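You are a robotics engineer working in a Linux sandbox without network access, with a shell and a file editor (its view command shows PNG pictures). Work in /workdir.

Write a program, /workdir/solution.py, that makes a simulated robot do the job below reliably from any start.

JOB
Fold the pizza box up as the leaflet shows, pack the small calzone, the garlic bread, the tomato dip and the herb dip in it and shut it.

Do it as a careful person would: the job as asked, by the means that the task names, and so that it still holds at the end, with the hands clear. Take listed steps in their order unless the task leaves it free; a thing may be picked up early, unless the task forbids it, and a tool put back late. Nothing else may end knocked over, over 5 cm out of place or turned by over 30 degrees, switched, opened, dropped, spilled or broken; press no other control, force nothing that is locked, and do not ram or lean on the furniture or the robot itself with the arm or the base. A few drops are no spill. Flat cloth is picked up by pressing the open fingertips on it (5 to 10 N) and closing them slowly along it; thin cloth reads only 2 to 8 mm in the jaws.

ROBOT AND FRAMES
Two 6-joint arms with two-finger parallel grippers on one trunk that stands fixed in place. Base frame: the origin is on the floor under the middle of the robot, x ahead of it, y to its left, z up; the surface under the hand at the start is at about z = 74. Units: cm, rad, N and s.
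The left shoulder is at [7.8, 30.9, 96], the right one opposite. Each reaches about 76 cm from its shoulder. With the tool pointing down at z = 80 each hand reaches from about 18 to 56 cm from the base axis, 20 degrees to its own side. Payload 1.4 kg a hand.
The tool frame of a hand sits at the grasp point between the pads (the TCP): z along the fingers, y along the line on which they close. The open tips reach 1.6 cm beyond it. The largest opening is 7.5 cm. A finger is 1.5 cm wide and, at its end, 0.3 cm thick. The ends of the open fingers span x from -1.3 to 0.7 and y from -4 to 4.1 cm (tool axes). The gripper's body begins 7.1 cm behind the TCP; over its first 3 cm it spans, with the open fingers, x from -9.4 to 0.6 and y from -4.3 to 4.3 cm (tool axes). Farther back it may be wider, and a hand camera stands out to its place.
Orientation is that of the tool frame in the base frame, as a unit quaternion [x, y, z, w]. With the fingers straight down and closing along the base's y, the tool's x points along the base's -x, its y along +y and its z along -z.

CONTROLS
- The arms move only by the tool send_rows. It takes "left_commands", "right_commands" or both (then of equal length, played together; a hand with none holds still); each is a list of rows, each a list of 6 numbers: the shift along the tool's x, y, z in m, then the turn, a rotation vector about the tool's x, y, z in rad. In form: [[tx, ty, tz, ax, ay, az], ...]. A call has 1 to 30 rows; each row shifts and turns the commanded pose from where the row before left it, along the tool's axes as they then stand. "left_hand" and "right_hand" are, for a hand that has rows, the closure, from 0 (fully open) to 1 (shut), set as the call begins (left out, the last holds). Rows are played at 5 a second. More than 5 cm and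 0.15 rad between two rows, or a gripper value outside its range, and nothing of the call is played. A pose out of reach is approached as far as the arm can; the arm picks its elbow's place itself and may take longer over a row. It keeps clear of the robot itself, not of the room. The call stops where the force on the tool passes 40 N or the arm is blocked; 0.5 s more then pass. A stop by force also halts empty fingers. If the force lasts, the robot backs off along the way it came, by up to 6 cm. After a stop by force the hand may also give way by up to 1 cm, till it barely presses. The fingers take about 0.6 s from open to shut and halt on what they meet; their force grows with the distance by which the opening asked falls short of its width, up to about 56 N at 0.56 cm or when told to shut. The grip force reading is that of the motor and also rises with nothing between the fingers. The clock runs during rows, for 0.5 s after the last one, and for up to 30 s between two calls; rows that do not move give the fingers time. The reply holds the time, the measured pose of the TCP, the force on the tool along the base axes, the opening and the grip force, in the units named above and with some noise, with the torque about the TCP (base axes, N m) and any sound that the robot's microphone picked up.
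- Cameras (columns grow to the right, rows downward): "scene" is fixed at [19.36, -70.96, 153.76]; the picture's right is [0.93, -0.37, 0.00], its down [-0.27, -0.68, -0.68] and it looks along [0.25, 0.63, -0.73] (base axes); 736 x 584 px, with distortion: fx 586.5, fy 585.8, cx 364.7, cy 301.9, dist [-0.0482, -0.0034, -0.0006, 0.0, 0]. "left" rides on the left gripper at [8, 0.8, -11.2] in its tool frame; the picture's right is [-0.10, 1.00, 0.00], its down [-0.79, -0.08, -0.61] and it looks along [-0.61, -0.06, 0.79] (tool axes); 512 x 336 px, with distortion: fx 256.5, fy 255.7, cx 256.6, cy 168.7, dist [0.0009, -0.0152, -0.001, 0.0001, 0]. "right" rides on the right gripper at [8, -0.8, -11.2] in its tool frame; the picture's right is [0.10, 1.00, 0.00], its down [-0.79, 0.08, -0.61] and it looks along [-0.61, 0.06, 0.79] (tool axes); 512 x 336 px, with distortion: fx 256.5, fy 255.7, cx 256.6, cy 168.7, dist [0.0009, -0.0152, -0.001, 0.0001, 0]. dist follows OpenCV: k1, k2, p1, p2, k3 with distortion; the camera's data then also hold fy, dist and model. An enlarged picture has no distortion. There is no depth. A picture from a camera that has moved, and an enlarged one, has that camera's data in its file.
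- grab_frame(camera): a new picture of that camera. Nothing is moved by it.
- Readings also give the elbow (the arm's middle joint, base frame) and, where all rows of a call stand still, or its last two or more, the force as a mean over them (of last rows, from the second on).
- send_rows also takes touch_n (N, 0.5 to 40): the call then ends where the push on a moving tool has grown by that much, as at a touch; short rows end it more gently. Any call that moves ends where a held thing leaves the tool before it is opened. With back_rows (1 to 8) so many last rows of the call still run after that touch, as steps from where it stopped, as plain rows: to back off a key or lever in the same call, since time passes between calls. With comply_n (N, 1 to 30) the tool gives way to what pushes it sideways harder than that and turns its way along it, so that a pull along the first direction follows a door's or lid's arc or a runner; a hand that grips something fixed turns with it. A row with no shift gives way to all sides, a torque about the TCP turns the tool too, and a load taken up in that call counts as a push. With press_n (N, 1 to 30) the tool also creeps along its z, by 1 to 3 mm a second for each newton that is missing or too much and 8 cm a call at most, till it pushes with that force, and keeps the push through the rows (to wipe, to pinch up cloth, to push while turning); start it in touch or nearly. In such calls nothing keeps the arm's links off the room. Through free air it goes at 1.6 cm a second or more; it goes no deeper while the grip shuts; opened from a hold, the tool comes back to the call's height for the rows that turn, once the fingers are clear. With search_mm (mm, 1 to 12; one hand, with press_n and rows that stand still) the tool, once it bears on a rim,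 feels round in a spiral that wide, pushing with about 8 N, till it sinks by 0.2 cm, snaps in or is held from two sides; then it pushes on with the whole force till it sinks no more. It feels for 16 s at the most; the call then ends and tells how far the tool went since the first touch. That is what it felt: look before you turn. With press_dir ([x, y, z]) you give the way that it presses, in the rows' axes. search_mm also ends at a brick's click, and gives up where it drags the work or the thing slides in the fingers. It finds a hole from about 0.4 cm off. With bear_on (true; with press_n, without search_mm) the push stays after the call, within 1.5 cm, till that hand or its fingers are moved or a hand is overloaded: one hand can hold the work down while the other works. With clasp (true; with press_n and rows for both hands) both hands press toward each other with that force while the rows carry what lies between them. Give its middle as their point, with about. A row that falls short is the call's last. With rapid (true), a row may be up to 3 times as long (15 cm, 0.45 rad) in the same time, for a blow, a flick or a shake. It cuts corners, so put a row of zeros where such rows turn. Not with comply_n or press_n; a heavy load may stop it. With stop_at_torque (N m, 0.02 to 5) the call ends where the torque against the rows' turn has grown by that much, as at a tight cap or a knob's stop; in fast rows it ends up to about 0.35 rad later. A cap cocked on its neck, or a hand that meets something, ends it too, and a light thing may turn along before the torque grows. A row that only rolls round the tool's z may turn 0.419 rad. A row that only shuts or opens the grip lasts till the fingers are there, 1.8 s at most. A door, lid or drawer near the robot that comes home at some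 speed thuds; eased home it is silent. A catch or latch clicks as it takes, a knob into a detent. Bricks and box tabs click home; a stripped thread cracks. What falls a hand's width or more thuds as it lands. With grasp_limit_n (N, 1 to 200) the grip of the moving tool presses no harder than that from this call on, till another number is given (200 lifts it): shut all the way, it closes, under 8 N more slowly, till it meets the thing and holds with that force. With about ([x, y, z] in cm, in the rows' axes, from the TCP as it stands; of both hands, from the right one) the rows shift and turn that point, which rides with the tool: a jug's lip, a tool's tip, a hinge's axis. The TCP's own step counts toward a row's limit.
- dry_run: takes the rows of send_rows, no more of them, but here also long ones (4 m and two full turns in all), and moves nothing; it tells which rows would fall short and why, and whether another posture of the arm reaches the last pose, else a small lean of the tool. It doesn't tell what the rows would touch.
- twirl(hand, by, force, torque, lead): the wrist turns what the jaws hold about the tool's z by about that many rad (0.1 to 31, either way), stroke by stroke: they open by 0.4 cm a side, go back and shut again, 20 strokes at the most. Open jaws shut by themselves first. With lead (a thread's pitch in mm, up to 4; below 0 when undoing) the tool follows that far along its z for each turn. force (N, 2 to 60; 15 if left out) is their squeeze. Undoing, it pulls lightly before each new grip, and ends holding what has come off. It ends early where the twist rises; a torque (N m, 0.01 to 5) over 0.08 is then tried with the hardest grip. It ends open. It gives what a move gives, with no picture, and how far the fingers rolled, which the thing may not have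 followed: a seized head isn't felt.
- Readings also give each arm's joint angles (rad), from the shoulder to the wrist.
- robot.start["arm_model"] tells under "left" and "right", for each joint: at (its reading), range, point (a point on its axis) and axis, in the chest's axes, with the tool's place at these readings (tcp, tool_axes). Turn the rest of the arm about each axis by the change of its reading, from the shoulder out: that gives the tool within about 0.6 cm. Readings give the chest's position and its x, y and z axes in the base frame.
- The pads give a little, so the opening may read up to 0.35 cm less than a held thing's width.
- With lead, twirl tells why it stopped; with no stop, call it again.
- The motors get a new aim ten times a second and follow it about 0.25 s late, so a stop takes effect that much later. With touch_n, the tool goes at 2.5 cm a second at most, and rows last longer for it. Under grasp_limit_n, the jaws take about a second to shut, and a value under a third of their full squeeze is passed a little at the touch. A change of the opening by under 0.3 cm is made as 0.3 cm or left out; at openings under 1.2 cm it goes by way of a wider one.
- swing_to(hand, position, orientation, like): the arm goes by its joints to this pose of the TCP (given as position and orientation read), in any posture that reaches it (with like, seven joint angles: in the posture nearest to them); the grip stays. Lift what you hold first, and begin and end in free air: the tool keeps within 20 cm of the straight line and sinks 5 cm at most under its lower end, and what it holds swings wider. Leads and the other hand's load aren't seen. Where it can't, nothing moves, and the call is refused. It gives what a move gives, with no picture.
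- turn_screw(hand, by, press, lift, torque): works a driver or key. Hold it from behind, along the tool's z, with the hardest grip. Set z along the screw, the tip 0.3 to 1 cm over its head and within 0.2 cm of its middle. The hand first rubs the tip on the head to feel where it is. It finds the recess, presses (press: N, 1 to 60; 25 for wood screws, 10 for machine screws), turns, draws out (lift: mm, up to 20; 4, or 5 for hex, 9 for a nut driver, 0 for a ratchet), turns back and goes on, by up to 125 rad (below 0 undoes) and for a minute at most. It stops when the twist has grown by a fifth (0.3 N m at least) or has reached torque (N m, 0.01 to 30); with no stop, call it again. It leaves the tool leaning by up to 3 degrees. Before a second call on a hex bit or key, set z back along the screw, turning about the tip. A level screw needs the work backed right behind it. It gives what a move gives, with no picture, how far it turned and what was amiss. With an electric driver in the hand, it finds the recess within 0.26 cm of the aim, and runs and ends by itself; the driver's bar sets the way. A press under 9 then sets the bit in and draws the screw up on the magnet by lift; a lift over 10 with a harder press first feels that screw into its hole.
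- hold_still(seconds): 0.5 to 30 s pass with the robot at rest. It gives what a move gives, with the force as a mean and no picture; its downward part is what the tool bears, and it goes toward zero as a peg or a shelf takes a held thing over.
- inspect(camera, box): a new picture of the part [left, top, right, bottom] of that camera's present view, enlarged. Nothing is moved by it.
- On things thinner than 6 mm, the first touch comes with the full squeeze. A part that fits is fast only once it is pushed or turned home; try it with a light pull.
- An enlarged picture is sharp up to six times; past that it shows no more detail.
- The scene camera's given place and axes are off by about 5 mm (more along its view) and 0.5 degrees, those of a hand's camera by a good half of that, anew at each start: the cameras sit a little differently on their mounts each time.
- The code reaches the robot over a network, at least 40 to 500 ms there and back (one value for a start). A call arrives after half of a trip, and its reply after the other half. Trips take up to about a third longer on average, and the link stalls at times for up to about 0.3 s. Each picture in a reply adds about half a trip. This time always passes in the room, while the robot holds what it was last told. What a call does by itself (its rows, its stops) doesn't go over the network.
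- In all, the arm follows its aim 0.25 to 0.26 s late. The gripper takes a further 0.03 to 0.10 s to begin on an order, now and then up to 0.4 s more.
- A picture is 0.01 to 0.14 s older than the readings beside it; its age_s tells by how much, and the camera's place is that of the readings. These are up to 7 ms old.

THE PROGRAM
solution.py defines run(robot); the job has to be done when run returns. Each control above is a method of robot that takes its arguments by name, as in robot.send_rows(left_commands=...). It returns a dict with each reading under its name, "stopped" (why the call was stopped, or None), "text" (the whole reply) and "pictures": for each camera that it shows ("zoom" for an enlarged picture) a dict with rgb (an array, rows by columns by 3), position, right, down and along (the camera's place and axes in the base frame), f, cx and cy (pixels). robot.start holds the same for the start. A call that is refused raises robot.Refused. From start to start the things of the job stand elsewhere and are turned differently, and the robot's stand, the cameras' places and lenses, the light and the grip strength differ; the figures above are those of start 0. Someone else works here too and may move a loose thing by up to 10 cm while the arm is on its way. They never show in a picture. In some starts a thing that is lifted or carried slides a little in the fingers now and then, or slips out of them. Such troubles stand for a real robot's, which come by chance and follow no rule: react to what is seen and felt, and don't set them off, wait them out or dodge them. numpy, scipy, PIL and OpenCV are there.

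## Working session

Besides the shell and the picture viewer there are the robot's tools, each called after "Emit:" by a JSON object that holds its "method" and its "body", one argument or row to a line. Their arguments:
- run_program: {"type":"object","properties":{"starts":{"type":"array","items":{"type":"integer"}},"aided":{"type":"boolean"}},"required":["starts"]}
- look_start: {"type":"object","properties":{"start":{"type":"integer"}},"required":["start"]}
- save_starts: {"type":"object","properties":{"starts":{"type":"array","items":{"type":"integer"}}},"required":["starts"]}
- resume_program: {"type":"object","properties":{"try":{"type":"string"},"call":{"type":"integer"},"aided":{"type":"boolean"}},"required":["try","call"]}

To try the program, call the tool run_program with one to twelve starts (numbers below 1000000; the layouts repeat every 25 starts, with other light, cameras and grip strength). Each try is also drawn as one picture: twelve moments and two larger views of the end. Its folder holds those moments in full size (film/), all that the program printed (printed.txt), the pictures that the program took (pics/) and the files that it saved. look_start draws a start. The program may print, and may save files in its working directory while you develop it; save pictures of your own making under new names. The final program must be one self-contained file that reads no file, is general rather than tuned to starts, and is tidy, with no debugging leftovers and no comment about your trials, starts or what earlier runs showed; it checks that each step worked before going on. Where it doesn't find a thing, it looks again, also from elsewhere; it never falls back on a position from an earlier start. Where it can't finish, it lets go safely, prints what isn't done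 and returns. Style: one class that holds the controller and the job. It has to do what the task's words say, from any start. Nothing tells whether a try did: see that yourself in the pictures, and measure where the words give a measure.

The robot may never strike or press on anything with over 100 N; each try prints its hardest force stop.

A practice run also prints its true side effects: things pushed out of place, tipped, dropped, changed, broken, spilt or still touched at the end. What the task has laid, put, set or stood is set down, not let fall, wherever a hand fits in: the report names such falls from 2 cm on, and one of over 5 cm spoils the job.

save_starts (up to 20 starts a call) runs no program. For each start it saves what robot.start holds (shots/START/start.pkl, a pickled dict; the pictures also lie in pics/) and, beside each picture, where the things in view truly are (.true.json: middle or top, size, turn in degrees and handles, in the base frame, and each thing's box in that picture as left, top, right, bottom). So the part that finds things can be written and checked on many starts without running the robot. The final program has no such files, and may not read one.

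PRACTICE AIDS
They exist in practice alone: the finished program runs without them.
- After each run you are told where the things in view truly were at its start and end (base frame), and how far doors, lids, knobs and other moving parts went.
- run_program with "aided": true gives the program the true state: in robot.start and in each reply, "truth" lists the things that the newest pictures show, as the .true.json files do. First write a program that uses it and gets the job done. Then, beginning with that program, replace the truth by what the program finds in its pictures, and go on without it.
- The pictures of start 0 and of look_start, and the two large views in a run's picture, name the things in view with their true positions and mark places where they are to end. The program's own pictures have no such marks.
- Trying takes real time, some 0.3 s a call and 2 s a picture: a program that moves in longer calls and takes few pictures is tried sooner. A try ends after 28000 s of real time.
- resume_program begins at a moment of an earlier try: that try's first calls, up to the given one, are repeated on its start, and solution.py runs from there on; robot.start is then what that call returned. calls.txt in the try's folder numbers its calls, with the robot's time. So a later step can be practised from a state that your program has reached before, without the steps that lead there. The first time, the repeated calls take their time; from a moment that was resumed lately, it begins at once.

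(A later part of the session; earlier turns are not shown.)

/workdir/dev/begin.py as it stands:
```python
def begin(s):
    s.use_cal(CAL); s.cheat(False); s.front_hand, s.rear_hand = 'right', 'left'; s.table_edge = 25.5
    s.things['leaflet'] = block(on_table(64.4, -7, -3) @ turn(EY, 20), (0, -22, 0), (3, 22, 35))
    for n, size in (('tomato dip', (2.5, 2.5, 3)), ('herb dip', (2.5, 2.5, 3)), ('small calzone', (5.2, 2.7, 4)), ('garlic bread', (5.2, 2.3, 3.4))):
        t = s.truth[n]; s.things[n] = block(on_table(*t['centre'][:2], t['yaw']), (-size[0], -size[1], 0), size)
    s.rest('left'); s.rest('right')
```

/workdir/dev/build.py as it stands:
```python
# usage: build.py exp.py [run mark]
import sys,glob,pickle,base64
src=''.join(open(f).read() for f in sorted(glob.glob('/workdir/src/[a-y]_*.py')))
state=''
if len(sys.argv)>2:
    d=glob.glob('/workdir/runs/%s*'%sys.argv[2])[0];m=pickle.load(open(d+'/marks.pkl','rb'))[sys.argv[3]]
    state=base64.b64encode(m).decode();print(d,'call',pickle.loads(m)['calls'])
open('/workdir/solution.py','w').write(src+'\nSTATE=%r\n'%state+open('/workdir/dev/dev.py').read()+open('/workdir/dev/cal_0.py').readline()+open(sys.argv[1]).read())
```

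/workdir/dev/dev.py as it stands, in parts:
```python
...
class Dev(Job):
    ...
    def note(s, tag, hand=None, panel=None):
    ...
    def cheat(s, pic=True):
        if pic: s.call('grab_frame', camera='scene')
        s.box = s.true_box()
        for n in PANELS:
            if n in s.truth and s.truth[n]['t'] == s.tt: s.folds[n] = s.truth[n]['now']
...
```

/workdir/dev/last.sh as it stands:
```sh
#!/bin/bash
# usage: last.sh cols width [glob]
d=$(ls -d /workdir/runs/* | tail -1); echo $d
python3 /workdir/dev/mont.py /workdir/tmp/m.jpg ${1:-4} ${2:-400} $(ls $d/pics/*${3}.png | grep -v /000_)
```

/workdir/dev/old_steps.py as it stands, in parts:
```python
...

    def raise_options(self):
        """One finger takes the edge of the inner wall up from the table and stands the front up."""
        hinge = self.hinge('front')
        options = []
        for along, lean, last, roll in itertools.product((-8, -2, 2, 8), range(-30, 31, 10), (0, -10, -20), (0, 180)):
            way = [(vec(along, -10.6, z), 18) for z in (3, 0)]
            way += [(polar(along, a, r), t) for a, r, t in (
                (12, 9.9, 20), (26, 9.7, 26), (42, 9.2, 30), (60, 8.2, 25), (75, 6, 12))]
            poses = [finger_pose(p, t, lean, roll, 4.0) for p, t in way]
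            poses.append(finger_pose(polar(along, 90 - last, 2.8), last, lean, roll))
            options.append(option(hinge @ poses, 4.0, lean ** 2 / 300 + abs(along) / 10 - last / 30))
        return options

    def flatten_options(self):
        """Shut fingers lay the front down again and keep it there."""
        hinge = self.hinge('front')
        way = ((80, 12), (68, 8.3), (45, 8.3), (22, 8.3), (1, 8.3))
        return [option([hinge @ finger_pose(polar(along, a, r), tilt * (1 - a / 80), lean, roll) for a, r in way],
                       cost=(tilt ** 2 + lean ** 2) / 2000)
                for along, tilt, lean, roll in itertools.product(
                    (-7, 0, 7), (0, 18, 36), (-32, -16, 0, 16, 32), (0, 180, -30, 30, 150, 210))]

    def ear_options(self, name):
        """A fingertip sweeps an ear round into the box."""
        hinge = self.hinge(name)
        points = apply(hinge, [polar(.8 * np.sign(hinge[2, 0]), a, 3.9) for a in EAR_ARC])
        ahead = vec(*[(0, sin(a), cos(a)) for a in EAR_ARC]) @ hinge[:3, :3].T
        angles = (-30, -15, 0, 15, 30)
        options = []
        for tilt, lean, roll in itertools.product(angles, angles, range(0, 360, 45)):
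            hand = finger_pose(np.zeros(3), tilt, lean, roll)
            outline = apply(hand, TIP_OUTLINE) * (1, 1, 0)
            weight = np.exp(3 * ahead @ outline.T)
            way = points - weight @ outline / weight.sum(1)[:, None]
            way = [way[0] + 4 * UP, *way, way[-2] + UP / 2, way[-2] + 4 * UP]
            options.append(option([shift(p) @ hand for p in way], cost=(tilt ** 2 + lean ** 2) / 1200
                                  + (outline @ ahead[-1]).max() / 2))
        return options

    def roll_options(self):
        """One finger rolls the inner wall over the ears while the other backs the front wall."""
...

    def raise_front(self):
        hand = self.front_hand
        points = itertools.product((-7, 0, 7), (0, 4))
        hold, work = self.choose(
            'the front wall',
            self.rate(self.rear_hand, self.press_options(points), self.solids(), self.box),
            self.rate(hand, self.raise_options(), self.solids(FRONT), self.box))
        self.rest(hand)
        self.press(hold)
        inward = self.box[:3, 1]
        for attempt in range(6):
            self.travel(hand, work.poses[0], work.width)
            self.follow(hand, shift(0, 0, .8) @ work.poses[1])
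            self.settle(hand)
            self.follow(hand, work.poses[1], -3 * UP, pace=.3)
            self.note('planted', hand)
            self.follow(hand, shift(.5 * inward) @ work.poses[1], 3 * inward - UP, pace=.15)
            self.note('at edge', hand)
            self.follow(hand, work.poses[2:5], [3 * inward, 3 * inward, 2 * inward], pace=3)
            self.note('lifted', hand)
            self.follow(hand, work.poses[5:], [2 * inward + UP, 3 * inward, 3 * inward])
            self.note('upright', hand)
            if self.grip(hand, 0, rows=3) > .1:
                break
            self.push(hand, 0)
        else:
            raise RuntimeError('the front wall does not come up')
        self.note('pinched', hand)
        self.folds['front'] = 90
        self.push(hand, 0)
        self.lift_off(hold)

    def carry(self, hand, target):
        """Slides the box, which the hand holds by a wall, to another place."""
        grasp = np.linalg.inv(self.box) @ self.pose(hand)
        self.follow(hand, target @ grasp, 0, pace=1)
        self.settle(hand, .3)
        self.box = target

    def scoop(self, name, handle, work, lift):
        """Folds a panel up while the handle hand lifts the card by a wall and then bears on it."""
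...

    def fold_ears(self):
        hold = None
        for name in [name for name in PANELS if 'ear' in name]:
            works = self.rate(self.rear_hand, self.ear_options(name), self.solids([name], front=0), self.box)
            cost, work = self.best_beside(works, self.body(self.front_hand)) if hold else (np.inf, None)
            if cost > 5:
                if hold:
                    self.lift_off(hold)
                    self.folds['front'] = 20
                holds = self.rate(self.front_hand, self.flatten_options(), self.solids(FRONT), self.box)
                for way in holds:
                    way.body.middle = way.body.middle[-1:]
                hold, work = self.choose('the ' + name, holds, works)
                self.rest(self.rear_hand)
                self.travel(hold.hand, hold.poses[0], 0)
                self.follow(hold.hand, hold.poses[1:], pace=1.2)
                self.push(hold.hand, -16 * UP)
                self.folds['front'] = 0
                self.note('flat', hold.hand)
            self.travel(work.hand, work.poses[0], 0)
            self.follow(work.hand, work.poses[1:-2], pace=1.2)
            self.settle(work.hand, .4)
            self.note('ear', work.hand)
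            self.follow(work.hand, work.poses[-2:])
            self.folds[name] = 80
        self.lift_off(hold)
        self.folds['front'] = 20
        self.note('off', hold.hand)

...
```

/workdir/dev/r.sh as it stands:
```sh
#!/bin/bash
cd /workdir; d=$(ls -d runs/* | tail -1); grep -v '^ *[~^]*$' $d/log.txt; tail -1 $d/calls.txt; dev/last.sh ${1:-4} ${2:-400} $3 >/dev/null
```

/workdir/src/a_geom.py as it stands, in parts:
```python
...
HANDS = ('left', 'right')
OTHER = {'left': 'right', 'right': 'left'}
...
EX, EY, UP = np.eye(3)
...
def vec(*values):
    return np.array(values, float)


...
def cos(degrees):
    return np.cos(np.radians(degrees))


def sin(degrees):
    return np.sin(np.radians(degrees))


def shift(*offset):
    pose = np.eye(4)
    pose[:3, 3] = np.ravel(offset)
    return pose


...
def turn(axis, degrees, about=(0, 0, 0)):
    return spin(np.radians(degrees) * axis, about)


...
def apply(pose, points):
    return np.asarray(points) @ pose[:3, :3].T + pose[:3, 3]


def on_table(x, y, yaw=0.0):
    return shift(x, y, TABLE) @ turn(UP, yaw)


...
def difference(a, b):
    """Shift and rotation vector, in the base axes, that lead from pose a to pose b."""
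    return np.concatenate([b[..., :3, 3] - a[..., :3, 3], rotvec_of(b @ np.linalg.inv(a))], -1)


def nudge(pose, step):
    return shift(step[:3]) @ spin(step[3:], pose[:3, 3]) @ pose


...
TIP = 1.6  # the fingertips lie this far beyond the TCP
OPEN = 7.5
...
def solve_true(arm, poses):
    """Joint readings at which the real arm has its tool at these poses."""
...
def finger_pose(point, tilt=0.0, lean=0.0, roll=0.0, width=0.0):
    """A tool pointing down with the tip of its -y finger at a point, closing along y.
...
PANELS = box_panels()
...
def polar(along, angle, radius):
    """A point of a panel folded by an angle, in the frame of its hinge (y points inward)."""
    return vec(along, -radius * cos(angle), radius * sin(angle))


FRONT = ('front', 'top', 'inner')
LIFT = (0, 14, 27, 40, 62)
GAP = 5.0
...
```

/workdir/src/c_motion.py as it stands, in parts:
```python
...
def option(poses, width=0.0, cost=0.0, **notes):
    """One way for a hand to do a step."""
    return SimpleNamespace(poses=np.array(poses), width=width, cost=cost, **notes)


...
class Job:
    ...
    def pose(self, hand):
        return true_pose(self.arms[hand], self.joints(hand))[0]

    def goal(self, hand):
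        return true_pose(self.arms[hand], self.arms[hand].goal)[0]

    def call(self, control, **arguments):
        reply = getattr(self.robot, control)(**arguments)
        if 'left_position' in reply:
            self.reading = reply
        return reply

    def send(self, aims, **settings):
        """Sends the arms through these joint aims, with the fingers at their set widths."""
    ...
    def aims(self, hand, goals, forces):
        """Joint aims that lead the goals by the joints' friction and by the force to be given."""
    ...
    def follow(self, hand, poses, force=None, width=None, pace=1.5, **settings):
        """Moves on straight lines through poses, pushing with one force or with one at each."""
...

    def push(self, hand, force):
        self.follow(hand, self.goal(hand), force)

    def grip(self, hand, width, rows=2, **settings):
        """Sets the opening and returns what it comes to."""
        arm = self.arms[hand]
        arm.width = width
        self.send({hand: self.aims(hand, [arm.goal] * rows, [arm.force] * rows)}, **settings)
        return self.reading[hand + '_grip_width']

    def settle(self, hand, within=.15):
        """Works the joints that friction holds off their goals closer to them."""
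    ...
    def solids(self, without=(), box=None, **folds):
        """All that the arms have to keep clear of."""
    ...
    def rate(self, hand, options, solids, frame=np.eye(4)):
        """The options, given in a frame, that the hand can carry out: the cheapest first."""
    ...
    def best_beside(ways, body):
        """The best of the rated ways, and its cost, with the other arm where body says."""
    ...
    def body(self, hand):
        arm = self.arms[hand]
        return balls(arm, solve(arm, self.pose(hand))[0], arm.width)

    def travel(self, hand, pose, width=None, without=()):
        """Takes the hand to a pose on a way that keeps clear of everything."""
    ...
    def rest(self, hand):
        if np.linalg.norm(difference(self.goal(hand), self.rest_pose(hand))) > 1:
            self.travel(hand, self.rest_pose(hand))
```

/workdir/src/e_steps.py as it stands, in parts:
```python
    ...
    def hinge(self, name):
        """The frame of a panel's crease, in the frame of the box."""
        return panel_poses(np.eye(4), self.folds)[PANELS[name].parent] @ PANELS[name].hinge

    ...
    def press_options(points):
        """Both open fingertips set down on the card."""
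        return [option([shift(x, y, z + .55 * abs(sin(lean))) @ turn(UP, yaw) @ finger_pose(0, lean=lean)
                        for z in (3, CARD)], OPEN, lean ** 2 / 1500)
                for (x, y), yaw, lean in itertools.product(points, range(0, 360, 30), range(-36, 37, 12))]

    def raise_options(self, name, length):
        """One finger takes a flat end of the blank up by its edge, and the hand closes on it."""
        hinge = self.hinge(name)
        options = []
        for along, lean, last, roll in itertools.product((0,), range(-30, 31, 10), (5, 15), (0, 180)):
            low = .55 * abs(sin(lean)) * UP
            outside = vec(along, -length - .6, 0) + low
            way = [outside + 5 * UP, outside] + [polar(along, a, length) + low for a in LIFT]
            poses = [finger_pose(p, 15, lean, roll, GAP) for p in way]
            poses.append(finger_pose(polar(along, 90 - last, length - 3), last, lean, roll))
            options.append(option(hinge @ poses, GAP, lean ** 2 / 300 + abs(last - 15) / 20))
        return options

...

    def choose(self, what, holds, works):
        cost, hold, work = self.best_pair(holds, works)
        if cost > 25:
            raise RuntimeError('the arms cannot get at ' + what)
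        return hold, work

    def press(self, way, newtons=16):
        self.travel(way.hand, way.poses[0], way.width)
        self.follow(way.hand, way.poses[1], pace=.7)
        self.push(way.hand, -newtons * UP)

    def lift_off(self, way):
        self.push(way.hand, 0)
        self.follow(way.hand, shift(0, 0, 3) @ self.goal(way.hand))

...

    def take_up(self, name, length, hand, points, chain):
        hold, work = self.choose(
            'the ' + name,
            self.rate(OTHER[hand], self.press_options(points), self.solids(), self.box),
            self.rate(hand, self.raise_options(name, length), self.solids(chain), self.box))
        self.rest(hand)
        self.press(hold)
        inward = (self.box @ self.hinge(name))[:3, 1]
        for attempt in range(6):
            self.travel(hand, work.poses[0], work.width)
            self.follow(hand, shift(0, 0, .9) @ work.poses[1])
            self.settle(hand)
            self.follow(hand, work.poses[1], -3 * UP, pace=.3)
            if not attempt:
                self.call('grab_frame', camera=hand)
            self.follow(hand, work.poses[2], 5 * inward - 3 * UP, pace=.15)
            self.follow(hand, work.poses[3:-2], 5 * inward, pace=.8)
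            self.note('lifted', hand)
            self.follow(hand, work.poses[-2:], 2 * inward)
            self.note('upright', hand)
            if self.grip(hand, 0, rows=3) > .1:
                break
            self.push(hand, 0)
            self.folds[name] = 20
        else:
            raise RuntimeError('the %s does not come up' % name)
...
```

View /workdir/tmp/a.jpg

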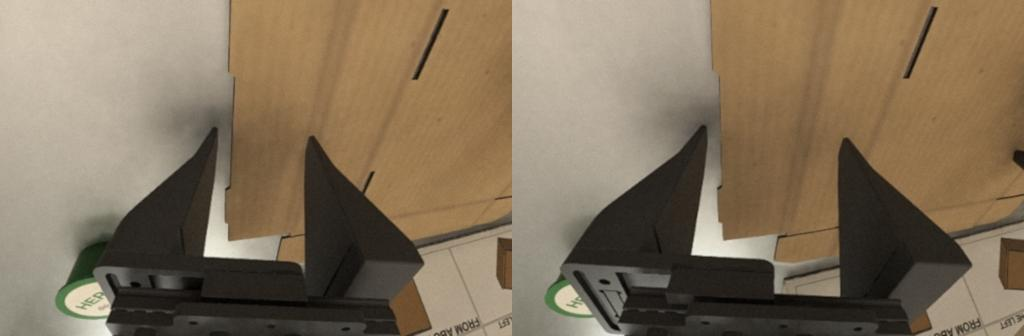

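```bash
cd /workdir && cat dev/begin.py > dev/x3.py; cat >> dev/x3.py <<'E'
def hold(s):
    h = s.rate('left', s.press_options([(0, 4)]), s.solids(), s.box)[0]; s.press(h, 14); s.hold = h
def series(s):
    hand='right'; hinge = s.box @ s.hinge('front'); R = hinge[:3, :3]; L = 10.22
    def N():
        a = np.cumsum([s.truth[n]['now'] for n in FRONT]); z = sin(a) @ (4.87, .7, 4.65)
        p = apply(np.linalg.inv(hinge) @ s.pose(hand), vec(0, -W / 2, TIP))
        return 'y %.2f z %.2f F%s edge %.2f |' % (p[1] + L, p[2], (R.T @ s.reading[hand + '_wrist_force']).round(0)[1:], z)
    first = True
    for W, tilt, down, zz in ((5, 15, 3, 0), (5, 15, 6, 0), (5, 8, 3, 0), (5, 8, 6, 0), (7.5, 15, 3, 0), (5, 15, 3, 0), (6.8, 15, 3, 0), (3, 15, 6, 0), (7.5, 15, 6, 0), (7.5, 8, 6, 0)):
        P = lambda y, z, t=tilt, l=0: hinge @ finger_pose(vec(0, y - L, z), t, l, 0, W)
        if first: s.travel(hand, P(-.5, 3), W)
        s.follow(hand, P(-.5, .9), 0, W); s.settle(hand)
        s.follow(hand, P(-.5, zz), -down * UP, pace=.3); a = N()
        if first: s.call('grab_frame', camera=hand); first = False
        s.follow(hand, P(0, zz), R @ (0, 5, -down), pace=.15); b = N()
        s.follow(hand, P(.3, 2.5), R @ (0, 5, 0), pace=.7); s.P(W, tilt, down, '|', a, b, N())
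        s.follow(hand, [s.goal(hand), P(-1.5, 2.5)], 0)
        s.follow(hand, [P(.5, 2), P(.5, -.5), P(.5, 2), P(-.5, 3)], 0)
STEPS = [begin, hold, series]
E
python3 dev/build.py dev/x3.py
```

```text
(no output)
```

Emit:
{"method": "run_program", "body": {
  "starts": [0],
  "aided": true
}}

```text
start 0: the program ran to its end; ended at 146 s after 191 calls; force stops 0; side effects: pz box is still touched; picture: runs/025_start0/film.png
truly, at the start (base frame, cm): pizza box middle [47.5, -14.2, 74.1], turned -1.0 degrees; small calzone middle [54.0, 33.8, 76.5], turned 142.0 degrees; pizza box inside top [47.5, -14.0, 74.3], turned -1.0 degrees; garlic bread middle [43.7, 42.0, 76.2], turned 142.0 degrees; tomato dip middle [33.7, -41.8, 75.5], turned -107.0 degrees; herb dip middle [56.1, -43.2, 75.5], turned 125.0 degrees; serving board middle [49.4, 37.6, 74.5], turned 52.0 degrees; pizza box left side middle [35.4, -13.9, 74.1], turned to 0.0 degrees (shut 90.0, open 0.0); pizza box left front ear middle [35.1, -26.7, 74.1], turned to -0.0 degrees (shut 90.0, open 0.0); pizza box left back ear middle [35.7, -1.3, 74.1], turned to 0.0 degrees (shut 90.0, open 0.0); pizza box lid flap middle [48.4, 22.2, 74.1], turned to 0.0 degrees (shut 90.0, open 0.0); pizza box front wall middle [47.2, -26.8, 74.1], turned to -0.0 degrees (shut 90.0, open 0.0); pizza box back wall middle [47.8, -1.6, 74.1], turned to -0.0 degrees (shut 90.0, open 0.0); pizza box wall top middle [47.1, -29.6, 74.1], turned to -0.0 degrees (shut 90.0, open 0.0); pizza box inner wall middle [47.1, -32.4, 74.1], turned to 0.0 degrees (shut 90.0, open 0.0); pizza box left lid wing middle [37.0, 11.1, 74.1], turned to 0.0 degrees (shut 90.0, open 0.0)
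truly, at the end (base frame, cm): pizza box middle [47.6, -14.2, 74.1], turned -2.0 degrees; small calzone middle [54.0, 33.8, 76.5], turned 142.0 degrees; pizza box inside top [47.6, -14.0, 74.3], turned -2.0 degrees; garlic bread middle [43.7, 42.0, 76.2], turned 142.0 degrees; tomato dip middle [33.7, -41.8, 75.5], turned -107.0 degrees; herb dip middle [56.1, -43.2, 75.5], turned 125.0 degrees; pizza box inner wall middle [47.0, -32.4, 74.2], turned to 0.0 degrees (shut 90.0, open 0.0); pizza box wall top middle [47.1, -29.6, 74.2], turned to -0.0 degrees (shut 90.0, open 0.0); pizza box front wall middle [47.2, -26.8, 74.2], turned to 0.0 degrees (shut 90.0, open 0.0); pizza box back wall middle [48.0, -1.6, 74.1], turned to 0.0 degrees (shut 90.0, open 0.0); pizza box left side middle [35.5, -13.9, 74.1], turned to 0.0 degrees (shut 90.0, open 0.0); pizza box right front ear middle [59.3, -27.3, 74.2], turned to 0.0 degrees (shut 90.0, open 0.0); pizza box right side middle [59.7, -14.6, 74.1], turned to 0.0 degrees (shut 90.0, open 0.0); pizza box left front ear middle [35.1, -26.6, 74.2], turned to 0.0 degrees (shut 90.0, open 0.0); pizza box right back ear middle [60.0, -2.0, 74.2], turned to 0.0 degrees (shut 90.0, open 0.0); pizza box lid middle [48.3, 10.5, 74.1], turned to -0.0 degrees (shut 90.0, open 0.0)
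truly, parts that move: pizza box left side turns from 90 (shut) to 0 (open) degrees: 0 at the start, 0 to 0 on the way, 0 at the end; pizza box left front ear turns from 90 (shut) to 0 (open) degrees: -0 at the start, -0 to -0 on the way, 0 at the end; pizza box left back ear turns from 90 (shut) to 0 (open) degrees: 0 at the start, 0 to 0 on the way, 0 at the end; pizza box lid flap turns from 90 (shut) to 0 (open) degrees: 0 at the start, 0 to 0 on the way, 0 at the end; pizza box front wall turns from 90 (shut) to 0 (open) degrees: -0 at the start, -0 to 7.8 on the way, 0 at the end; pizza box back wall turns from 90 (shut) to 0 (open) degrees: -0 at the start, -0 to -0 on the way, 0 at the end; pizza box wall top turns from 90 (shut) to 0 (open) degrees: -0 at the start, -0.1 to 4.9 on the way, -0 at the end; pizza box inner wall turns from 90 (shut) to 0 (open) degrees: 0 at the start, 0 to 4.2 on the way, 0 at the end
```

```bash
cd /workdir && dev/r.sh
```

```text
== begin: call 4, 6 s
== hold: call 10, 14 s
5 15 3 | y -0.48 z -0.22 F[-3.  9.] edge 0.00 | y 0.47 z -0.06 F[-6.  4.] edge 0.00 | y 0.71 z 2.18 F[-4. -1.] edge 2.13 |
5 15 6 | y -0.59 z -0.27 F[-1.  9.] edge -0.00 | y -0.28 z -0.12 F[-6.  7.] edge -0.00 | y 0.71 z 2.10 F[-3. -1.] edge 2.06 |
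5 8 3 | y -0.54 z -0.25 F[1. 7.] edge -0.01 | y -0.17 z -0.18 F[-5.  6.] edge -0.01 | y 0.64 z 1.98 F[-4. -2.] edge 2.00 |
5 8 6 | y -0.55 z -0.27 F[-1. 14.] edge 0.00 | y -0.08 z -0.19 F[-7.  9.] edge 0.00 | y 0.72 z 2.10 F[-4. -1.] edge 2.15 |
7.5 15 3 | y -0.43 z -0.23 F[-0.  8.] edge 0.00 | y 0.02 z -0.12 F[-6.  5.] edge 0.00 | y 0.74 z 2.02 F[-5. -2.] edge 2.02 |
5 15 3 | y -0.60 z -0.17 F[-0.  9.] edge -0.00 | y 0.48 z -0.13 F[-7.  3.] edge -0.00 | y 0.73 z 2.10 F[-4. -1.] edge 2.02 |
6.8 15 3 | y -0.40 z -0.19 F[-1.  9.] edge -0.01 | y 0.15 z -0.09 F[-5.  2.] edge -0.01 | y 0.72 z 2.06 F[-4. -1.] edge 2.00 |
3 15 6 | y -0.64 z -0.25 F[-1. 15.] edge 0.03 | y -0.07 z -0.08 F[-5.  6.] edge 0.03 | y 0.74 z 2.00 F[-5. -1.] edge 1.94 |
7.5 15 6 | y -0.50 z -0.26 F[-1. 12.] edge -0.01 | y -0.08 z -0.13 F[-6.  9.] edge -0.01 | y 0.68 z 2.07 F[-4. -1.] edge 2.02 |
7.5 8 6 | y -0.65 z -0.24 F[ 1. 10.] edge -0.00 | y -0.17 z -0.19 F[-4. 10.] edge -0.00 | y 0.60 z 2.05 F[-4. -2.] edge 2.07 |
== series: call 191, 146 s
191 146.3 s send_rows
```

```bash
cd /workdir && python3 - <<'E'
s=open('dev/x3.py').read()
a=s.index("    for W, tilt, down, zz")
s=s[:a]+'''    W = 6
    for tilt, top, rel, t2, far in ((12, 2.2, .8, 12, 0), (12, 2.2, .5, 12, 0), (12, 2.2, .25, 12, 0), (12, 2.2, 0, 12, 0), (12, 1.3, .5, 12, 0), (12, 2.2, .5, 20, 0), (12, 2.2, .5, 15, 1)):
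        P = lambda y, z, t=tilt, l=0: hinge @ finger_pose(vec(0, y - L, z), t, l, 0, W)
        if first: s.travel(hand, P(-.5, 3), W)
        s.follow(hand, P(-.5, .9), 0, W); s.settle(hand)
        s.follow(hand, P(-.5, 0), -3 * UP, pace=.3)
        if first: s.call('grab_frame', camera=hand); first = False
        s.follow(hand, P(0, 0), R @ (0, 5, -3), pace=.15)
        s.follow(hand, P(.3, top), R @ (0, 5, 0), pace=.7); a = N()
        s.follow(hand, P(0, rel), R @ (0, 4, 0), pace=.7); b = N()
        s.follow(hand, P(-.7, rel), 0, pace=.3); c = N()
        s.follow(hand, P(-.5, 0, t2), -3 * UP, pace=.3)
        s.follow(hand, P(0, 0, t2), R @ (0, 5, -3), pace=.15)
        s.follow(hand, P(.3, 2.5, t2), R @ (0, 5, 0), pace=.7); s.P(tilt, top, rel, t2, '|', a[-12:], b, c[-12:], N())
        if far:
            s.follow(hand, [P(L - L * cos(a), L * sin(a), t2) for a in (27, 40)], pace=.8); s.P(N())
            s.follow(hand, [P(L - L * cos(a), L * sin(a), t2) for a in (60,)], R @ (0, 2, 0), pace=.8); s.P(N())
            break
        s.follow(hand, [s.goal(hand), P(-1.5, 2.5)], 0)
        s.follow(hand, [P(.5, 2), P(.5, -.5), P(.5, 2), P(-.5, 3)], 0)
STEPS = [begin, hold, series]
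'''
open('dev/x3.py','w').write(s)
E
python3 dev/build.py dev/x3.py
```

```text
(no output)
```

Emit:
{"method": "run_program", "body": {
  "starts": [0],
  "aided": true
}}

```text
start 0: the program ran to its end; ended at 160 s after 207 calls; force stops 0; side effects: pz box is still touched; pz box inner is still touched; picture: runs/026_start0/film.png
truly, at the start (base frame, cm): pizza box middle [47.5, -14.2, 74.1], turned -1.0 degrees; small calzone middle [54.0, 33.8, 76.5], turned 142.0 degrees; pizza box inside top [47.5, -14.0, 74.3], turned -1.0 degrees; garlic bread middle [43.7, 42.0, 76.2], turned 142.0 degrees; tomato dip middle [33.7, -41.8, 75.5], turned -107.0 degrees; herb dip middle [56.1, -43.2, 75.5], turned 125.0 degrees; serving board middle [49.4, 37.6, 74.5], turned 52.0 degrees; pizza box left side middle [35.4, -13.9, 74.1], turned to 0.0 degrees (shut 90.0, open 0.0); pizza box left front ear middle [35.1, -26.7, 74.1], turned to -0.0 degrees (shut 90.0, open 0.0); pizza box left back ear middle [35.7, -1.3, 74.1], turned to 0.0 degrees (shut 90.0, open 0.0); pizza box lid flap middle [48.4, 22.2, 74.1], turned to 0.0 degrees (shut 90.0, open 0.0); pizza box front wall middle [47.2, -26.8, 74.1], turned to -0.0 degrees (shut 90.0, open 0.0); pizza box back wall middle [47.8, -1.6, 74.1], turned to -0.0 degrees (shut 90.0, open 0.0); pizza box wall top middle [47.1, -29.6, 74.1], turned to -0.0 degrees (shut 90.0, open 0.0); pizza box inner wall middle [47.1, -32.4, 74.1], turned to 0.0 degrees (shut 90.0, open 0.0); pizza box left lid wing middle [37.0, 11.1, 74.1], turned to 0.0 degrees (shut 90.0, open 0.0)
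truly, at the end (base frame, cm): pizza box middle [47.6, -14.1, 74.1], turned -2.0 degrees; small calzone middle [54.0, 33.8, 76.5], turned 142.0 degrees; pizza box inside top [47.6, -14.0, 74.3], turned -2.0 degrees; garlic bread middle [43.7, 42.0, 76.2], turned 142.0 degrees; tomato dip middle [33.7, -41.8, 75.5], turned -107.0 degrees; herb dip middle [56.1, -43.2, 75.5], turned 125.0 degrees; pizza box inner wall middle [47.2, -28.5, 80.8], turned to 8.6 degrees (shut 90.0, open 0.0); pizza box wall top middle [47.2, -27.5, 78.3], turned to 9.7 degrees (shut 90.0, open 0.0); pizza box back wall middle [48.0, -1.5, 74.1], turned to 0.0 degrees (shut 90.0, open 0.0); pizza box front wall middle [47.3, -25.8, 76.1], turned to 51.1 degrees (shut 90.0, open 0.0); pizza box left side middle [35.5, -13.8, 74.2], turned to 0.0 degrees (shut 90.0, open 0.0); pizza box right side middle [59.7, -14.5, 74.2], turned to 0.0 degrees (shut 90.0, open 0.0); pizza box right back ear middle [60.0, -1.9, 74.2], turned to 0.0 degrees (shut 90.0, open 0.0); pizza box left front ear middle [35.1, -26.5, 74.2], turned to 0.0 degrees (shut 90.0, open 0.0); pizza box right front ear middle [59.3, -27.2, 74.2], turned to 0.0 degrees (shut 90.0, open 0.0); pizza box lid middle [48.3, 10.6, 74.1], turned to -0.0 degrees (shut 90.0, open 0.0)
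truly, parts that move: pizza box left side turns from 90 (shut) to 0 (open) degrees: 0 at the start, 0 to 0 on the way, 0 at the end; pizza box left front ear turns from 90 (shut) to 0 (open) degrees: -0 at the start, -0 to -0 on the way, 0 at the end; pizza box left back ear turns from 90 (shut) to 0 (open) degrees: 0 at the start, 0 to 0 on the way, 0 at the end; pizza box lid flap turns from 90 (shut) to 0 (open) degrees: 0 at the start, 0 to 0 on the way, 0 at the end; pizza box front wall turns from 90 (shut) to 0 (open) degrees: -0 at the start, -0 to 51.1 on the way, 51.1 at the end; pizza box back wall turns from 90 (shut) to 0 (open) degrees: -0 at the start, -0 to -0 on the way, 0 at the end; pizza box wall top turns from 90 (shut) to 0 (open) degrees: -0 at the start, -0.1 to 9.8 on the way, 9.7 at the end; pizza box inner wall turns from 90 (shut) to 0 (open) degrees: 0 at the start, -0.1 to 8.6 on the way, 8.6 at the end
```

```bash
cd /workdir && dev/r.sh
```

```text
== begin: call 4, 6 s
== hold: call 10, 14 s
12 2.2 0.8 12 |  edge 1.82 | y 0.47 z 0.52 F[-5.  0.] edge 0.70 |  edge 0.37 | y 0.89 z 2.15 F[-4. -2.] edge 2.54 |
12 2.2 0.5 12 |  edge 1.75 | y 0.38 z 0.45 F[-2.  1.] edge 0.61 |  edge 0.41 | y 0.85 z 2.02 F[-4. -1.] edge 2.42 |
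12 2.2 0.25 12 |  edge 1.90 | y 0.39 z 0.41 F[-2.  1.] edge 0.62 |  edge 0.44 | y 0.93 z 2.07 F[-4. -2.] edge 2.50 |
12 2.2 0 12 |  edge 1.83 | y 0.38 z 0.05 F[-3.  2.] edge 0.20 |  edge 0.11 | y 0.80 z 2.04 F[-4. -1.] edge 2.15 |
12 1.3 0.5 12 |  edge 0.89 | y 0.49 z 0.58 F[-2.  1.] edge 0.74 |  edge 0.41 | y 0.91 z 2.12 F[-4. -1.] edge 2.47 |
12 2.2 0.5 20 |  edge 2.06 | y 0.40 z 0.36 F[-3.  0.] edge 0.53 |  edge 0.40 | y 0.99 z 2.10 F[-4. -2.] edge 2.42 |
12 2.2 0.5 15 |  edge 1.94 | y 0.47 z 0.32 F[-3.  1.] edge 0.59 |  edge 0.41 | y 0.98 z 2.10 F[-4. -2.] edge 2.50 |
y 3.36 z 6.53 F[-3. -1.] edge 6.83 |
y 5.65 z 8.48 F[-1. -1.] edge 8.75 |
== series: call 207, 160 s
207 159.7 s send_rows
```

```bash
cd /workdir
python3 - <<'E'
s=open('src/e_steps.py').read()
a=s.index("        for attempt in range(6):"); b=s.index("            self.note('lifted', hand)")
s=s[:a]+'''        over, planted, at_edge = work.poses[:3]
        for attempt in range(4):
            self.travel(hand, over, work.width)
            self.follow(hand, shift(0, 0, .9) @ planted)
            self.settle(hand)
            for loosening in (True, False):
                self.follow(hand, planted, -3 * UP, pace=.3)
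                self.follow(hand, at_edge, 5 * inward - 3 * UP, pace=.15)
                if loosening:
                    self.call('grab_frame', camera=hand)
                    self.follow(hand, [shift(0, 0, z) @ at_edge for z in (1.6, .6)], 5 * inward, pace=.5)
                    self.follow(hand, shift(0, 0, .6) @ planted, 0, pace=.3)
            self.follow(hand, work.poses[3:-2], 5 * inward, pace=.8)
'''+s[b:]
open('src/e_steps.py','w').write(s)
E
python3 dev/build.py dev/x4.py
```

```text
(no output)
```

Emit:
{"method": "run_program", "body": {
  "starts": [0],
  "aided": true
}}

```text
start 0: the program ran to its end; ended at 145 s after 146 calls; force stops 0; side effects: none; picture: runs/027_start0/film.png
truly, at the start (base frame, cm): pizza box middle [47.5, -14.2, 74.1], turned -1.0 degrees; small calzone middle [54.0, 33.8, 76.5], turned 142.0 degrees; pizza box inside top [47.5, -14.0, 74.3], turned -1.0 degrees; garlic bread middle [43.7, 42.0, 76.2], turned 142.0 degrees; tomato dip middle [33.7, -41.8, 75.5], turned -107.0 degrees; herb dip middle [56.1, -43.2, 75.5], turned 125.0 degrees; serving board middle [49.4, 37.6, 74.5], turned 52.0 degrees; pizza box left side middle [35.4, -13.9, 74.1], turned to 0.0 degrees (shut 90.0, open 0.0); pizza box left front ear middle [35.1, -26.7, 74.1], turned to -0.0 degrees (shut 90.0, open 0.0); pizza box left back ear middle [35.7, -1.3, 74.1], turned to 0.0 degrees (shut 90.0, open 0.0); pizza box lid flap middle [48.4, 22.2, 74.1], turned to 0.0 degrees (shut 90.0, open 0.0); pizza box front wall middle [47.2, -26.8, 74.1], turned to -0.0 degrees (shut 90.0, open 0.0); pizza box back wall middle [47.8, -1.6, 74.1], turned to -0.0 degrees (shut 90.0, open 0.0); pizza box wall top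 middle [47.1, -29.6, 74.1], turned to -0.0 degrees (shut 90.0, open 0.0); pizza box inner wall middle [47.1, -32.4, 74.1], turned to 0.0 degrees (shut 90.0, open 0.0); pizza box left lid wing middle [37.0, 11.1, 74.1], turned to 0.0 degrees (shut 90.0, open 0.0)
truly, at the end (base frame, cm): pizza box middle [40.9, -5.1, 74.2], turned -4.0 degrees; small calzone middle [54.7, 34.6, 76.5], turned 145.0 degrees; pizza box inside top [40.9, -5.0, 74.3], turned -4.0 degrees; tomato dip middle [33.7, -41.8, 75.5], turned -107.0 degrees; herb dip middle [56.1, -43.2, 75.5], turned 125.0 degrees; pizza box front wall middle [40.1, -17.4, 75.4], turned to 30.6 degrees (shut 90.0, open 0.0); pizza box wall top middle [40.0, -19.8, 76.8], turned to 2.9 degrees (shut 90.0, open 0.0); pizza box right side middle [52.1, -5.8, 76.0], turned to 49.7 degrees (shut 90.0, open 0.0); pizza box left back ear middle [29.6, 8.2, 74.2], turned to 0.9 degrees (shut 90.0, open 0.0); pizza box inner wall middle [39.8, -21.7, 78.8], turned to 14.7 degrees (shut 90.0, open 0.0); pizza box right front ear middle [51.5, -18.6, 75.9], turned to -4.8 degrees (shut 90.0, open 0.0); pizza box left side middle [28.8, -4.4, 74.2], turned to 1.2 degrees (shut 90.0, open 0.0); pizza box back wall middle [41.6, 7.5, 74.2], turned to 1.1 degrees (shut 90.0, open 0.0); pizza box left front ear middle [28.0, -17.1, 74.2], turned to 0.8 degrees (shut 90.0, open 0.0); pizza box right back ear middle [52.8, 6.7, 76.0], turned to 0.9 degrees (shut 90.0, open 0.0); pizza box lid middle [42.4, 19.5, 74.7], turned to 1.4 degrees (shut 90.0, open 0.0)
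truly, parts that move: pizza box left side turns from 90 (shut) to 0 (open) degrees: 0 at the start, 0 to 2.1 on the way, 1.2 at the end; pizza box left front ear turns from 90 (shut) to 0 (open) degrees: -0 at the start, -0 to 0.8 on the way, 0.8 at the end; pizza box left back ear turns from 90 (shut) to 0 (open) degrees: 0 at the start, 0 to 0.9 on the way, 0.9 at the end; pizza box lid flap turns from 90 (shut) to 0 (open) degrees: 0 at the start, 0 to 0 on the way, 0 at the end; pizza box front wall turns from 90 (shut) to 0 (open) degrees: -0 at the start, -0 to 69.7 on the way, 30.6 at the end; pizza box back wall turns from 90 (shut) to 0 (open) degrees: -0 at the start, -0 to 1.1 on the way, 1.1 at the end; pizza box wall top turns from 90 (shut) to 0 (open) degrees: -0 at the start, -0 to 15.9 on the way, 2.9 at the end; pizza box inner wall turns from 90 (shut) to 0 (open) degrees: 0 at the start, 0 to 36.8 on the way, 14.7 at the end
```

```bash
cd /workdir && dev/r.sh
```

```text
== begin: call 4, 6 s
plan the front 25 8 hold 0.4 work 0.0 crowd -0.21
lifted r [ 0.1 -14.8 7.3] e [ 0.1 0.8 -0.1] F [ 1. -3. 1.] w5.03 pb=[47.5, -14.2, 74.1]/-1/0 fr=32 to=10 in=9
upright r [ -0.3 -12.1 7.1] e [-0.3 -0. -0. ] F [-1. -2. 2.] w5.03 fr=51 to=8 in=8
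pinched r [ -0.3 -12.3 6.8] e [-0.3 -0.2 -0.3] F [ 0. -0. 2.] w0.20 pb=[47.6, -13.7, 74.2]/-2/0 fr=63 to=6 in=6
carried r [ -0.2 -13.2 6.7] e [ 0.1 0.1 -0. ] F [ 3. 0. -0.] w0.20 pb=[39.3, -10.4, 74.2]/-1/0 fr=59 to=8 in=8
== front: call 53, 50 s
tip left side 20 50 2.851946903118682
regrasped r [ -0.2 -11.8 7.3] e [-0.2 0.2 0.2] F [-2. -0. 3.] w0.20 pb=[40.1, -7.1, 74.2]/-1/0 fr=40 to=15 in=19
tipped r [-12. -12.3 10.6] e [-3.2 -0.3 -1.4] F [ 0. -2. 5.] w0.20 pb=[32.0, -6.6, 80.7]/0/43 ls=1 lfe=1 fr=29 to=16 in=30
back r [ -0.1 -11.7 7.2] e [-0.1 0.3 0.1] F [-4. -0. 1.] w0.20 pb=[40.1, -6.8, 74.2]/-1/0 fr=39 to=10 in=24 li=1
tip right side -50 50 2.7084960764189754
regrasped r [ 0.4 -11.9 7.5] e [0.4 0.2 0.4] F [-1. -1. 1.] w0.20 pb=[41.2, -5.9, 74.2]/-1/0 fr=32 to=12 in=27
tipped r [ 11.2 -11.8 12.7] e [2.4 0.2 0.7] F [-3. -2. 8.] w0.20 pb=[46.8, -6.1, 81.8]/3/43 fr=29 to=15 in=33 li=-2 rfe=4 rs=40
back r [ -0.2 -12.1 6.9] e [-0.2 -0. -0.2] F [-1. -2. 6.] w0.20 pb=[41.2, -5.9, 74.5]/-2/2 ls=2 fr=21 in=37 li=1 rfe=1 rs=17
seen pb=[41.2, -5.0, 74.2]/-3/0 ls=1 fr=30 ba=1 to=3 in=15 rw=1
== tips: call 88, 85 s
--- right side right cost 4.7 -6 0 -10 hold [-3.  6.  0.]
behind r [11.2 -6. 0.7] e [-0.1 -0. -0.2] F [ 3. 1. -1.] w7.49 pb=[41.2, -5.0, 74.1]/-3/0 lbe=1 rbe=1
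arc r [ 7.9 -6.6 3. ] e [ 0.3 -0.6 -0.3] F [ 9. -0. -1.] w7.49 pb=[40.9, -5.1, 74.1]/-4/0 rfe=-6 rs=58
over r [ 4.8 -6.5 2.4] e [ 1.9 -0.5 0.5] F [ 8. -0. 6.] w7.49 pb=[40.8, -5.1, 74.1]/-4/0 fr=33 rfe=-26 rs=98
away r [ 7.7 -6.1 6.3] e [ 0. -0.1 -0.5] F [-0. 0. -2.] w7.49 fr=31 rfe=-5 rs=51
== t1: call 114, 110 s
--- left side left cost 1.1 -6 24 -30 hold [ 3. -6.  0.]
behind l [-12.2 6.9 2.1] e [-0.5 0.9 -0.5] F [-6. 10. 17.] w7.49 pb=[40.9, -5.1, 74.1]/-4/0 rs=50
arc l [-4.8 4.9 7.3] e [ 3.1 -1.1 2.5] F [ 0. 0. -2.] w7.49
over l [-2.3 7.3 2.6] e [ 0.9 1.3 -0.8] F [-3. 1. 1.] w7.49
away l [-7.6 5.8 8.7] e [ 0.4 -0.2 0.4] F [ 1. 1. -2.] w7.49
== t2: call 146, 145 s
146 144.9 s grab_frame
```

```bash
cd /workdir
python3 - <<'E'
s=open('src/c_motion.py').read()
s=s.replace('''    def push(self, hand, force):
''','''    def together(self, ways):
        """Moves both hands in step, each through its own row of poses."""
        self.send({hand: self.aims(hand, solve_true(self.arms[hand], poses), np.zeros((len(poses), 3)))
                   for hand, poses in ways.items()})

    def push(self, hand, force):
''')
open('src/c_motion.py','w').write(s)
s=open('src/e_steps.py').read()
old=open('dev/old_steps.py').read()
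def part(t,a,b): return t[t.index(a):t.index(b)]
a=s.index("    def raise_options("); b=s.index("    def choose(")
s=s[:a]+'''    def raise_options(self):
        """One finger takes the front end of the blank up by its edge, and the hand closes on it."""
        hinge, length = self.hinge('front'), 10.22
        options = []
        for along, lean, last, roll in itertools.product((-1.5, 1.5), range(-20, 21, 10), (0, 10), (0, 180)):
            low = .55 * abs(sin(lean)) * UP
            outside = vec(along, -length - .6, 0) + low
            way = [outside + 5 * UP, outside] + [polar(along, a, length) + low for a in LIFT]
            poses = [finger_pose(p, 15, lean, roll, GAP) for p in way]
            poses += [finger_pose(polar(along, 75, 7), 12, lean, roll, GAP),
                      finger_pose(polar(along, 90 - last, 3), last, lean, roll, GAP - 2),
                      finger_pose(polar(along, 90 - last, 3), last, lean, roll)]
            options.append(option(hinge @ poses, GAP, lean ** 2 / 300 + (10 - last) / 10))
        return options

    def crease_options(self, name, places, lift=0, end=143):
        """A panel is taken by its faces and turned about its crease, with the blank tipped by lift."""
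        hinge, length, angle = self.hinge(name), PANELS[name].length, self.folds.get(name, 0)
        edge = apply(np.linalg.inv(hinge) @ self.tipped(name, lift) @ hinge, polar(0, angle, length))
        options = []
        for along, tilt, lean, roll in itertools.product(
                places, range(0, 41, 10), range(-45, 46, 15), (0, 180)):
            askew = 90 - tilt - angle - lift
            if -10 < askew < 50 and (tilt or not lift):
                aside = 2.6 * sin(askew) / cos(askew)
                around = finger_pose(edge + along * EX, tilt, lean, roll, aside) @ shift(0, 0, 2.6)
                held = finger_pose(polar(along, 90 - tilt, length - 2.6), tilt, lean, roll)
                turned = [turn(EX, 90 - tilt - a) @ held for a in np.linspace(90 - tilt, end, 4)]
                free = turn(EX, 90 - tilt - max(.6 * end, 90 - tilt)) @ held
                options.append(option(hinge @ [around @ shift(0, 0, -4.5), around, *turned, free, free @ shift(0, 0, -4.5)],
                                      4.0, (askew / 35) ** 2 + (lean / 40) ** 2, tilt=tilt, lean=lean, along=along, lift=lift))
        return options

    def tipped(self, name, angle):
        """The move, in the frame of the box, that lifts a side or wing over the opposite edge."""
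        way = np.sign(PANELS[name].hinge[0, 3])
        low = polar(0, self.folds.get('left side' if way > 0 else 'right side', 0) - angle, 4.87)
        return shift(0, 0, max(0, -low[2])) @ turn(EY, -way * angle, (-9.65 * way, 0, 0))

'''+part(old,"    def flatten_options(","    def choose(")+s[b:]
a=s.index("    def take_up("); 
s=s[:a]+'''    def raise_front(self):
        hand = self.front_hand
        points = itertools.product((-3, 0, 3), (0, 4))
        hold, work = self.choose(
            'the front wall',
            self.rate(self.rear_hand, self.press_options(points), self.solids(), self.box),
            self.rate(hand, self.raise_options(), self.solids(FRONT), self.box))
        self.rest(hand)
        self.press(hold)
        inward = self.box[:3, 1]
        over, planted, at_edge = work.poses[:3]
        for attempt in range(4):
            self.travel(hand, over, work.width)
            self.follow(hand, shift(0, 0, .9) @ planted)
            self.settle(hand)
            for loosening in (True, False):
                self.follow(hand, planted, -3 * UP, pace=.3)
                self.follow(hand, at_edge, 5 * inward - 3 * UP, pace=.15)
                if loosening:
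                    self.call('grab_frame', camera=hand)
                    self.follow(hand, [shift(0, 0, z) @ at_edge for z in (1.6, .6)], 5 * inward, pace=.5)
                    self.follow(hand, shift(0, 0, .6) @ planted, 0, pace=.3)
            self.follow(hand, work.poses[3:6], 5 * inward, pace=.8)
            self.note('lifted', hand)
            self.follow(hand, work.poses[6:-1], 2 * inward)
            self.note('upright', hand)
            if self.grip(hand, 0, rows=3) > .1:
                break
            self.push(hand, 0)
            self.folds['front'] = 20
        else:
            raise RuntimeError('the front wall does not come up')
        self.folds['front'] = np.degrees(np.arccos(work.poses[-1, :3, 2] @ inward))
        self.follow(hand, work.poses[-1], 0)
        self.lift_off(hold)
        self.note('pinched', hand)
        self.rest(hold.hand)

    def carry(self, hand, target):
        """Slides the box, which the hand holds by a wall, to another place."""
        grasp = np.linalg.inv(self.box) @ self.pose(hand)
        self.follow(hand, target @ grasp, 0, pace=1)
        self.settle(hand, .3)
        self.box = target

    def let_go(self, hand, rise):
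        self.push(hand, 0)
        self.grip(hand, OPEN)
        self.follow(hand, self.goal(hand) @ shift(0, 0, -rise))

    def crease(self, name, work):
        hand, other = work.hand, OTHER[work.hand]
        if work.lift:
            grasp = np.linalg.inv(self.box) @ self.goal(other)
            tips = self.box @ np.array([self.tipped(name, a) for a in np.linspace(0, work.lift, 12)])
            self.together({other: tips @ grasp})
            self.settle(other, .3)
            self.note('tipped', other, name)
            box, self.box = self.box, tips[-1]
        self.travel(hand, work.poses[0], OPEN)
        if work.lift:
            self.box = box
        self.follow(hand, work.poses[1])
        self.settle(hand, .3)
        self.call('grab_frame', camera=hand)
        self.note('around', hand, name)
        self.grip(hand, 0, rows=3)
        self.note('shut', hand, name)
        if work.lift:
            step = difference(tips[-1] @ np.linalg.inv(self.box) @ work.poses[2], work.poses[1])
            way = [nudge(tip @ np.linalg.inv(self.box) @ work.poses[2], step * share ** 4)
                   for tip, share in zip(tips, np.linspace(0, 1, len(tips)))]
            self.together({other: tips[::-1] @ grasp, hand: way[::-1]})
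        else:
            self.follow(hand, work.poses[2])
        self.note('down', hand, name)
        self.follow(hand, work.poses[3:6], -4 * UP)
        self.note('over', hand, name)
        self.follow(hand, [work.poses[4], work.poses[3], work.poses[6]], 0)
        self.grip(hand, OPEN)
        self.follow(hand, work.poses[7])
        self.note('free', hand, name)

'''+old[old.index("    def fold_ears("):]
open('src/e_steps.py','w').write(s)
E
cat dev/begin.py > dev/x4.py; cat >> dev/x4.py <<'E'
def front(s):
    s.raise_front(); s.cheat()
    s.carry('right', on_table(39, -9, 10)); s.cheat(); s.note('carried', 'right')
def sides(s):
    for name, lift in (('right side', 40), ('left side', 20)):
        ways = s.rate('left', s.crease_options(name, (-5, 0, 5), lift, 80), s.solids(PANELS), s.box)
        cost, w = s.best_beside(ways, s.body('right')); s.P('---', name, len(ways), cost, w.along, w.tilt, w.lean)
        s.crease(name, w); s.folds[name] = 50; s.rest('left'); s.cheat(); s.note('seen')
def flat(s):
    s.let_go('right', 9); s.cheat(); s.note('let go')
    hold = s.rate('right', s.flatten_options(), s.solids(FRONT), s.box)[0]
    s.travel(hold.hand, hold.poses[0], 0); s.follow(hold.hand, hold.poses[1:], pace=1.2); s.push('right', -8 * UP); s.note('flat', 'right')
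    s.lift_off(hold); s.folds['front'] = 15; s.rest('right'); s.cheat(); s.note('seen')
def over(s):
    for name in ('right side', 'left side'):
        ways = sorted([w for h in HANDS for w in s.rate(h, s.crease_options(name, (-5, 0, 5)), s.solids([n for n in PANELS if n.startswith(name[:4])]), s.box)], key=lambda w: w.cost)
        w = ways[0]; s.P('---', name, len(ways), w.hand, w.cost, w.along, w.tilt, w.lean)
        s.crease(name, w); s.folds[name] = 83; s.rest(w.hand); s.cheat(); s.note('seen')
STEPS = [begin, front, sides, flat, over]
E
python3 dev/build.py dev/x4.py
```

```text
(no output)
```

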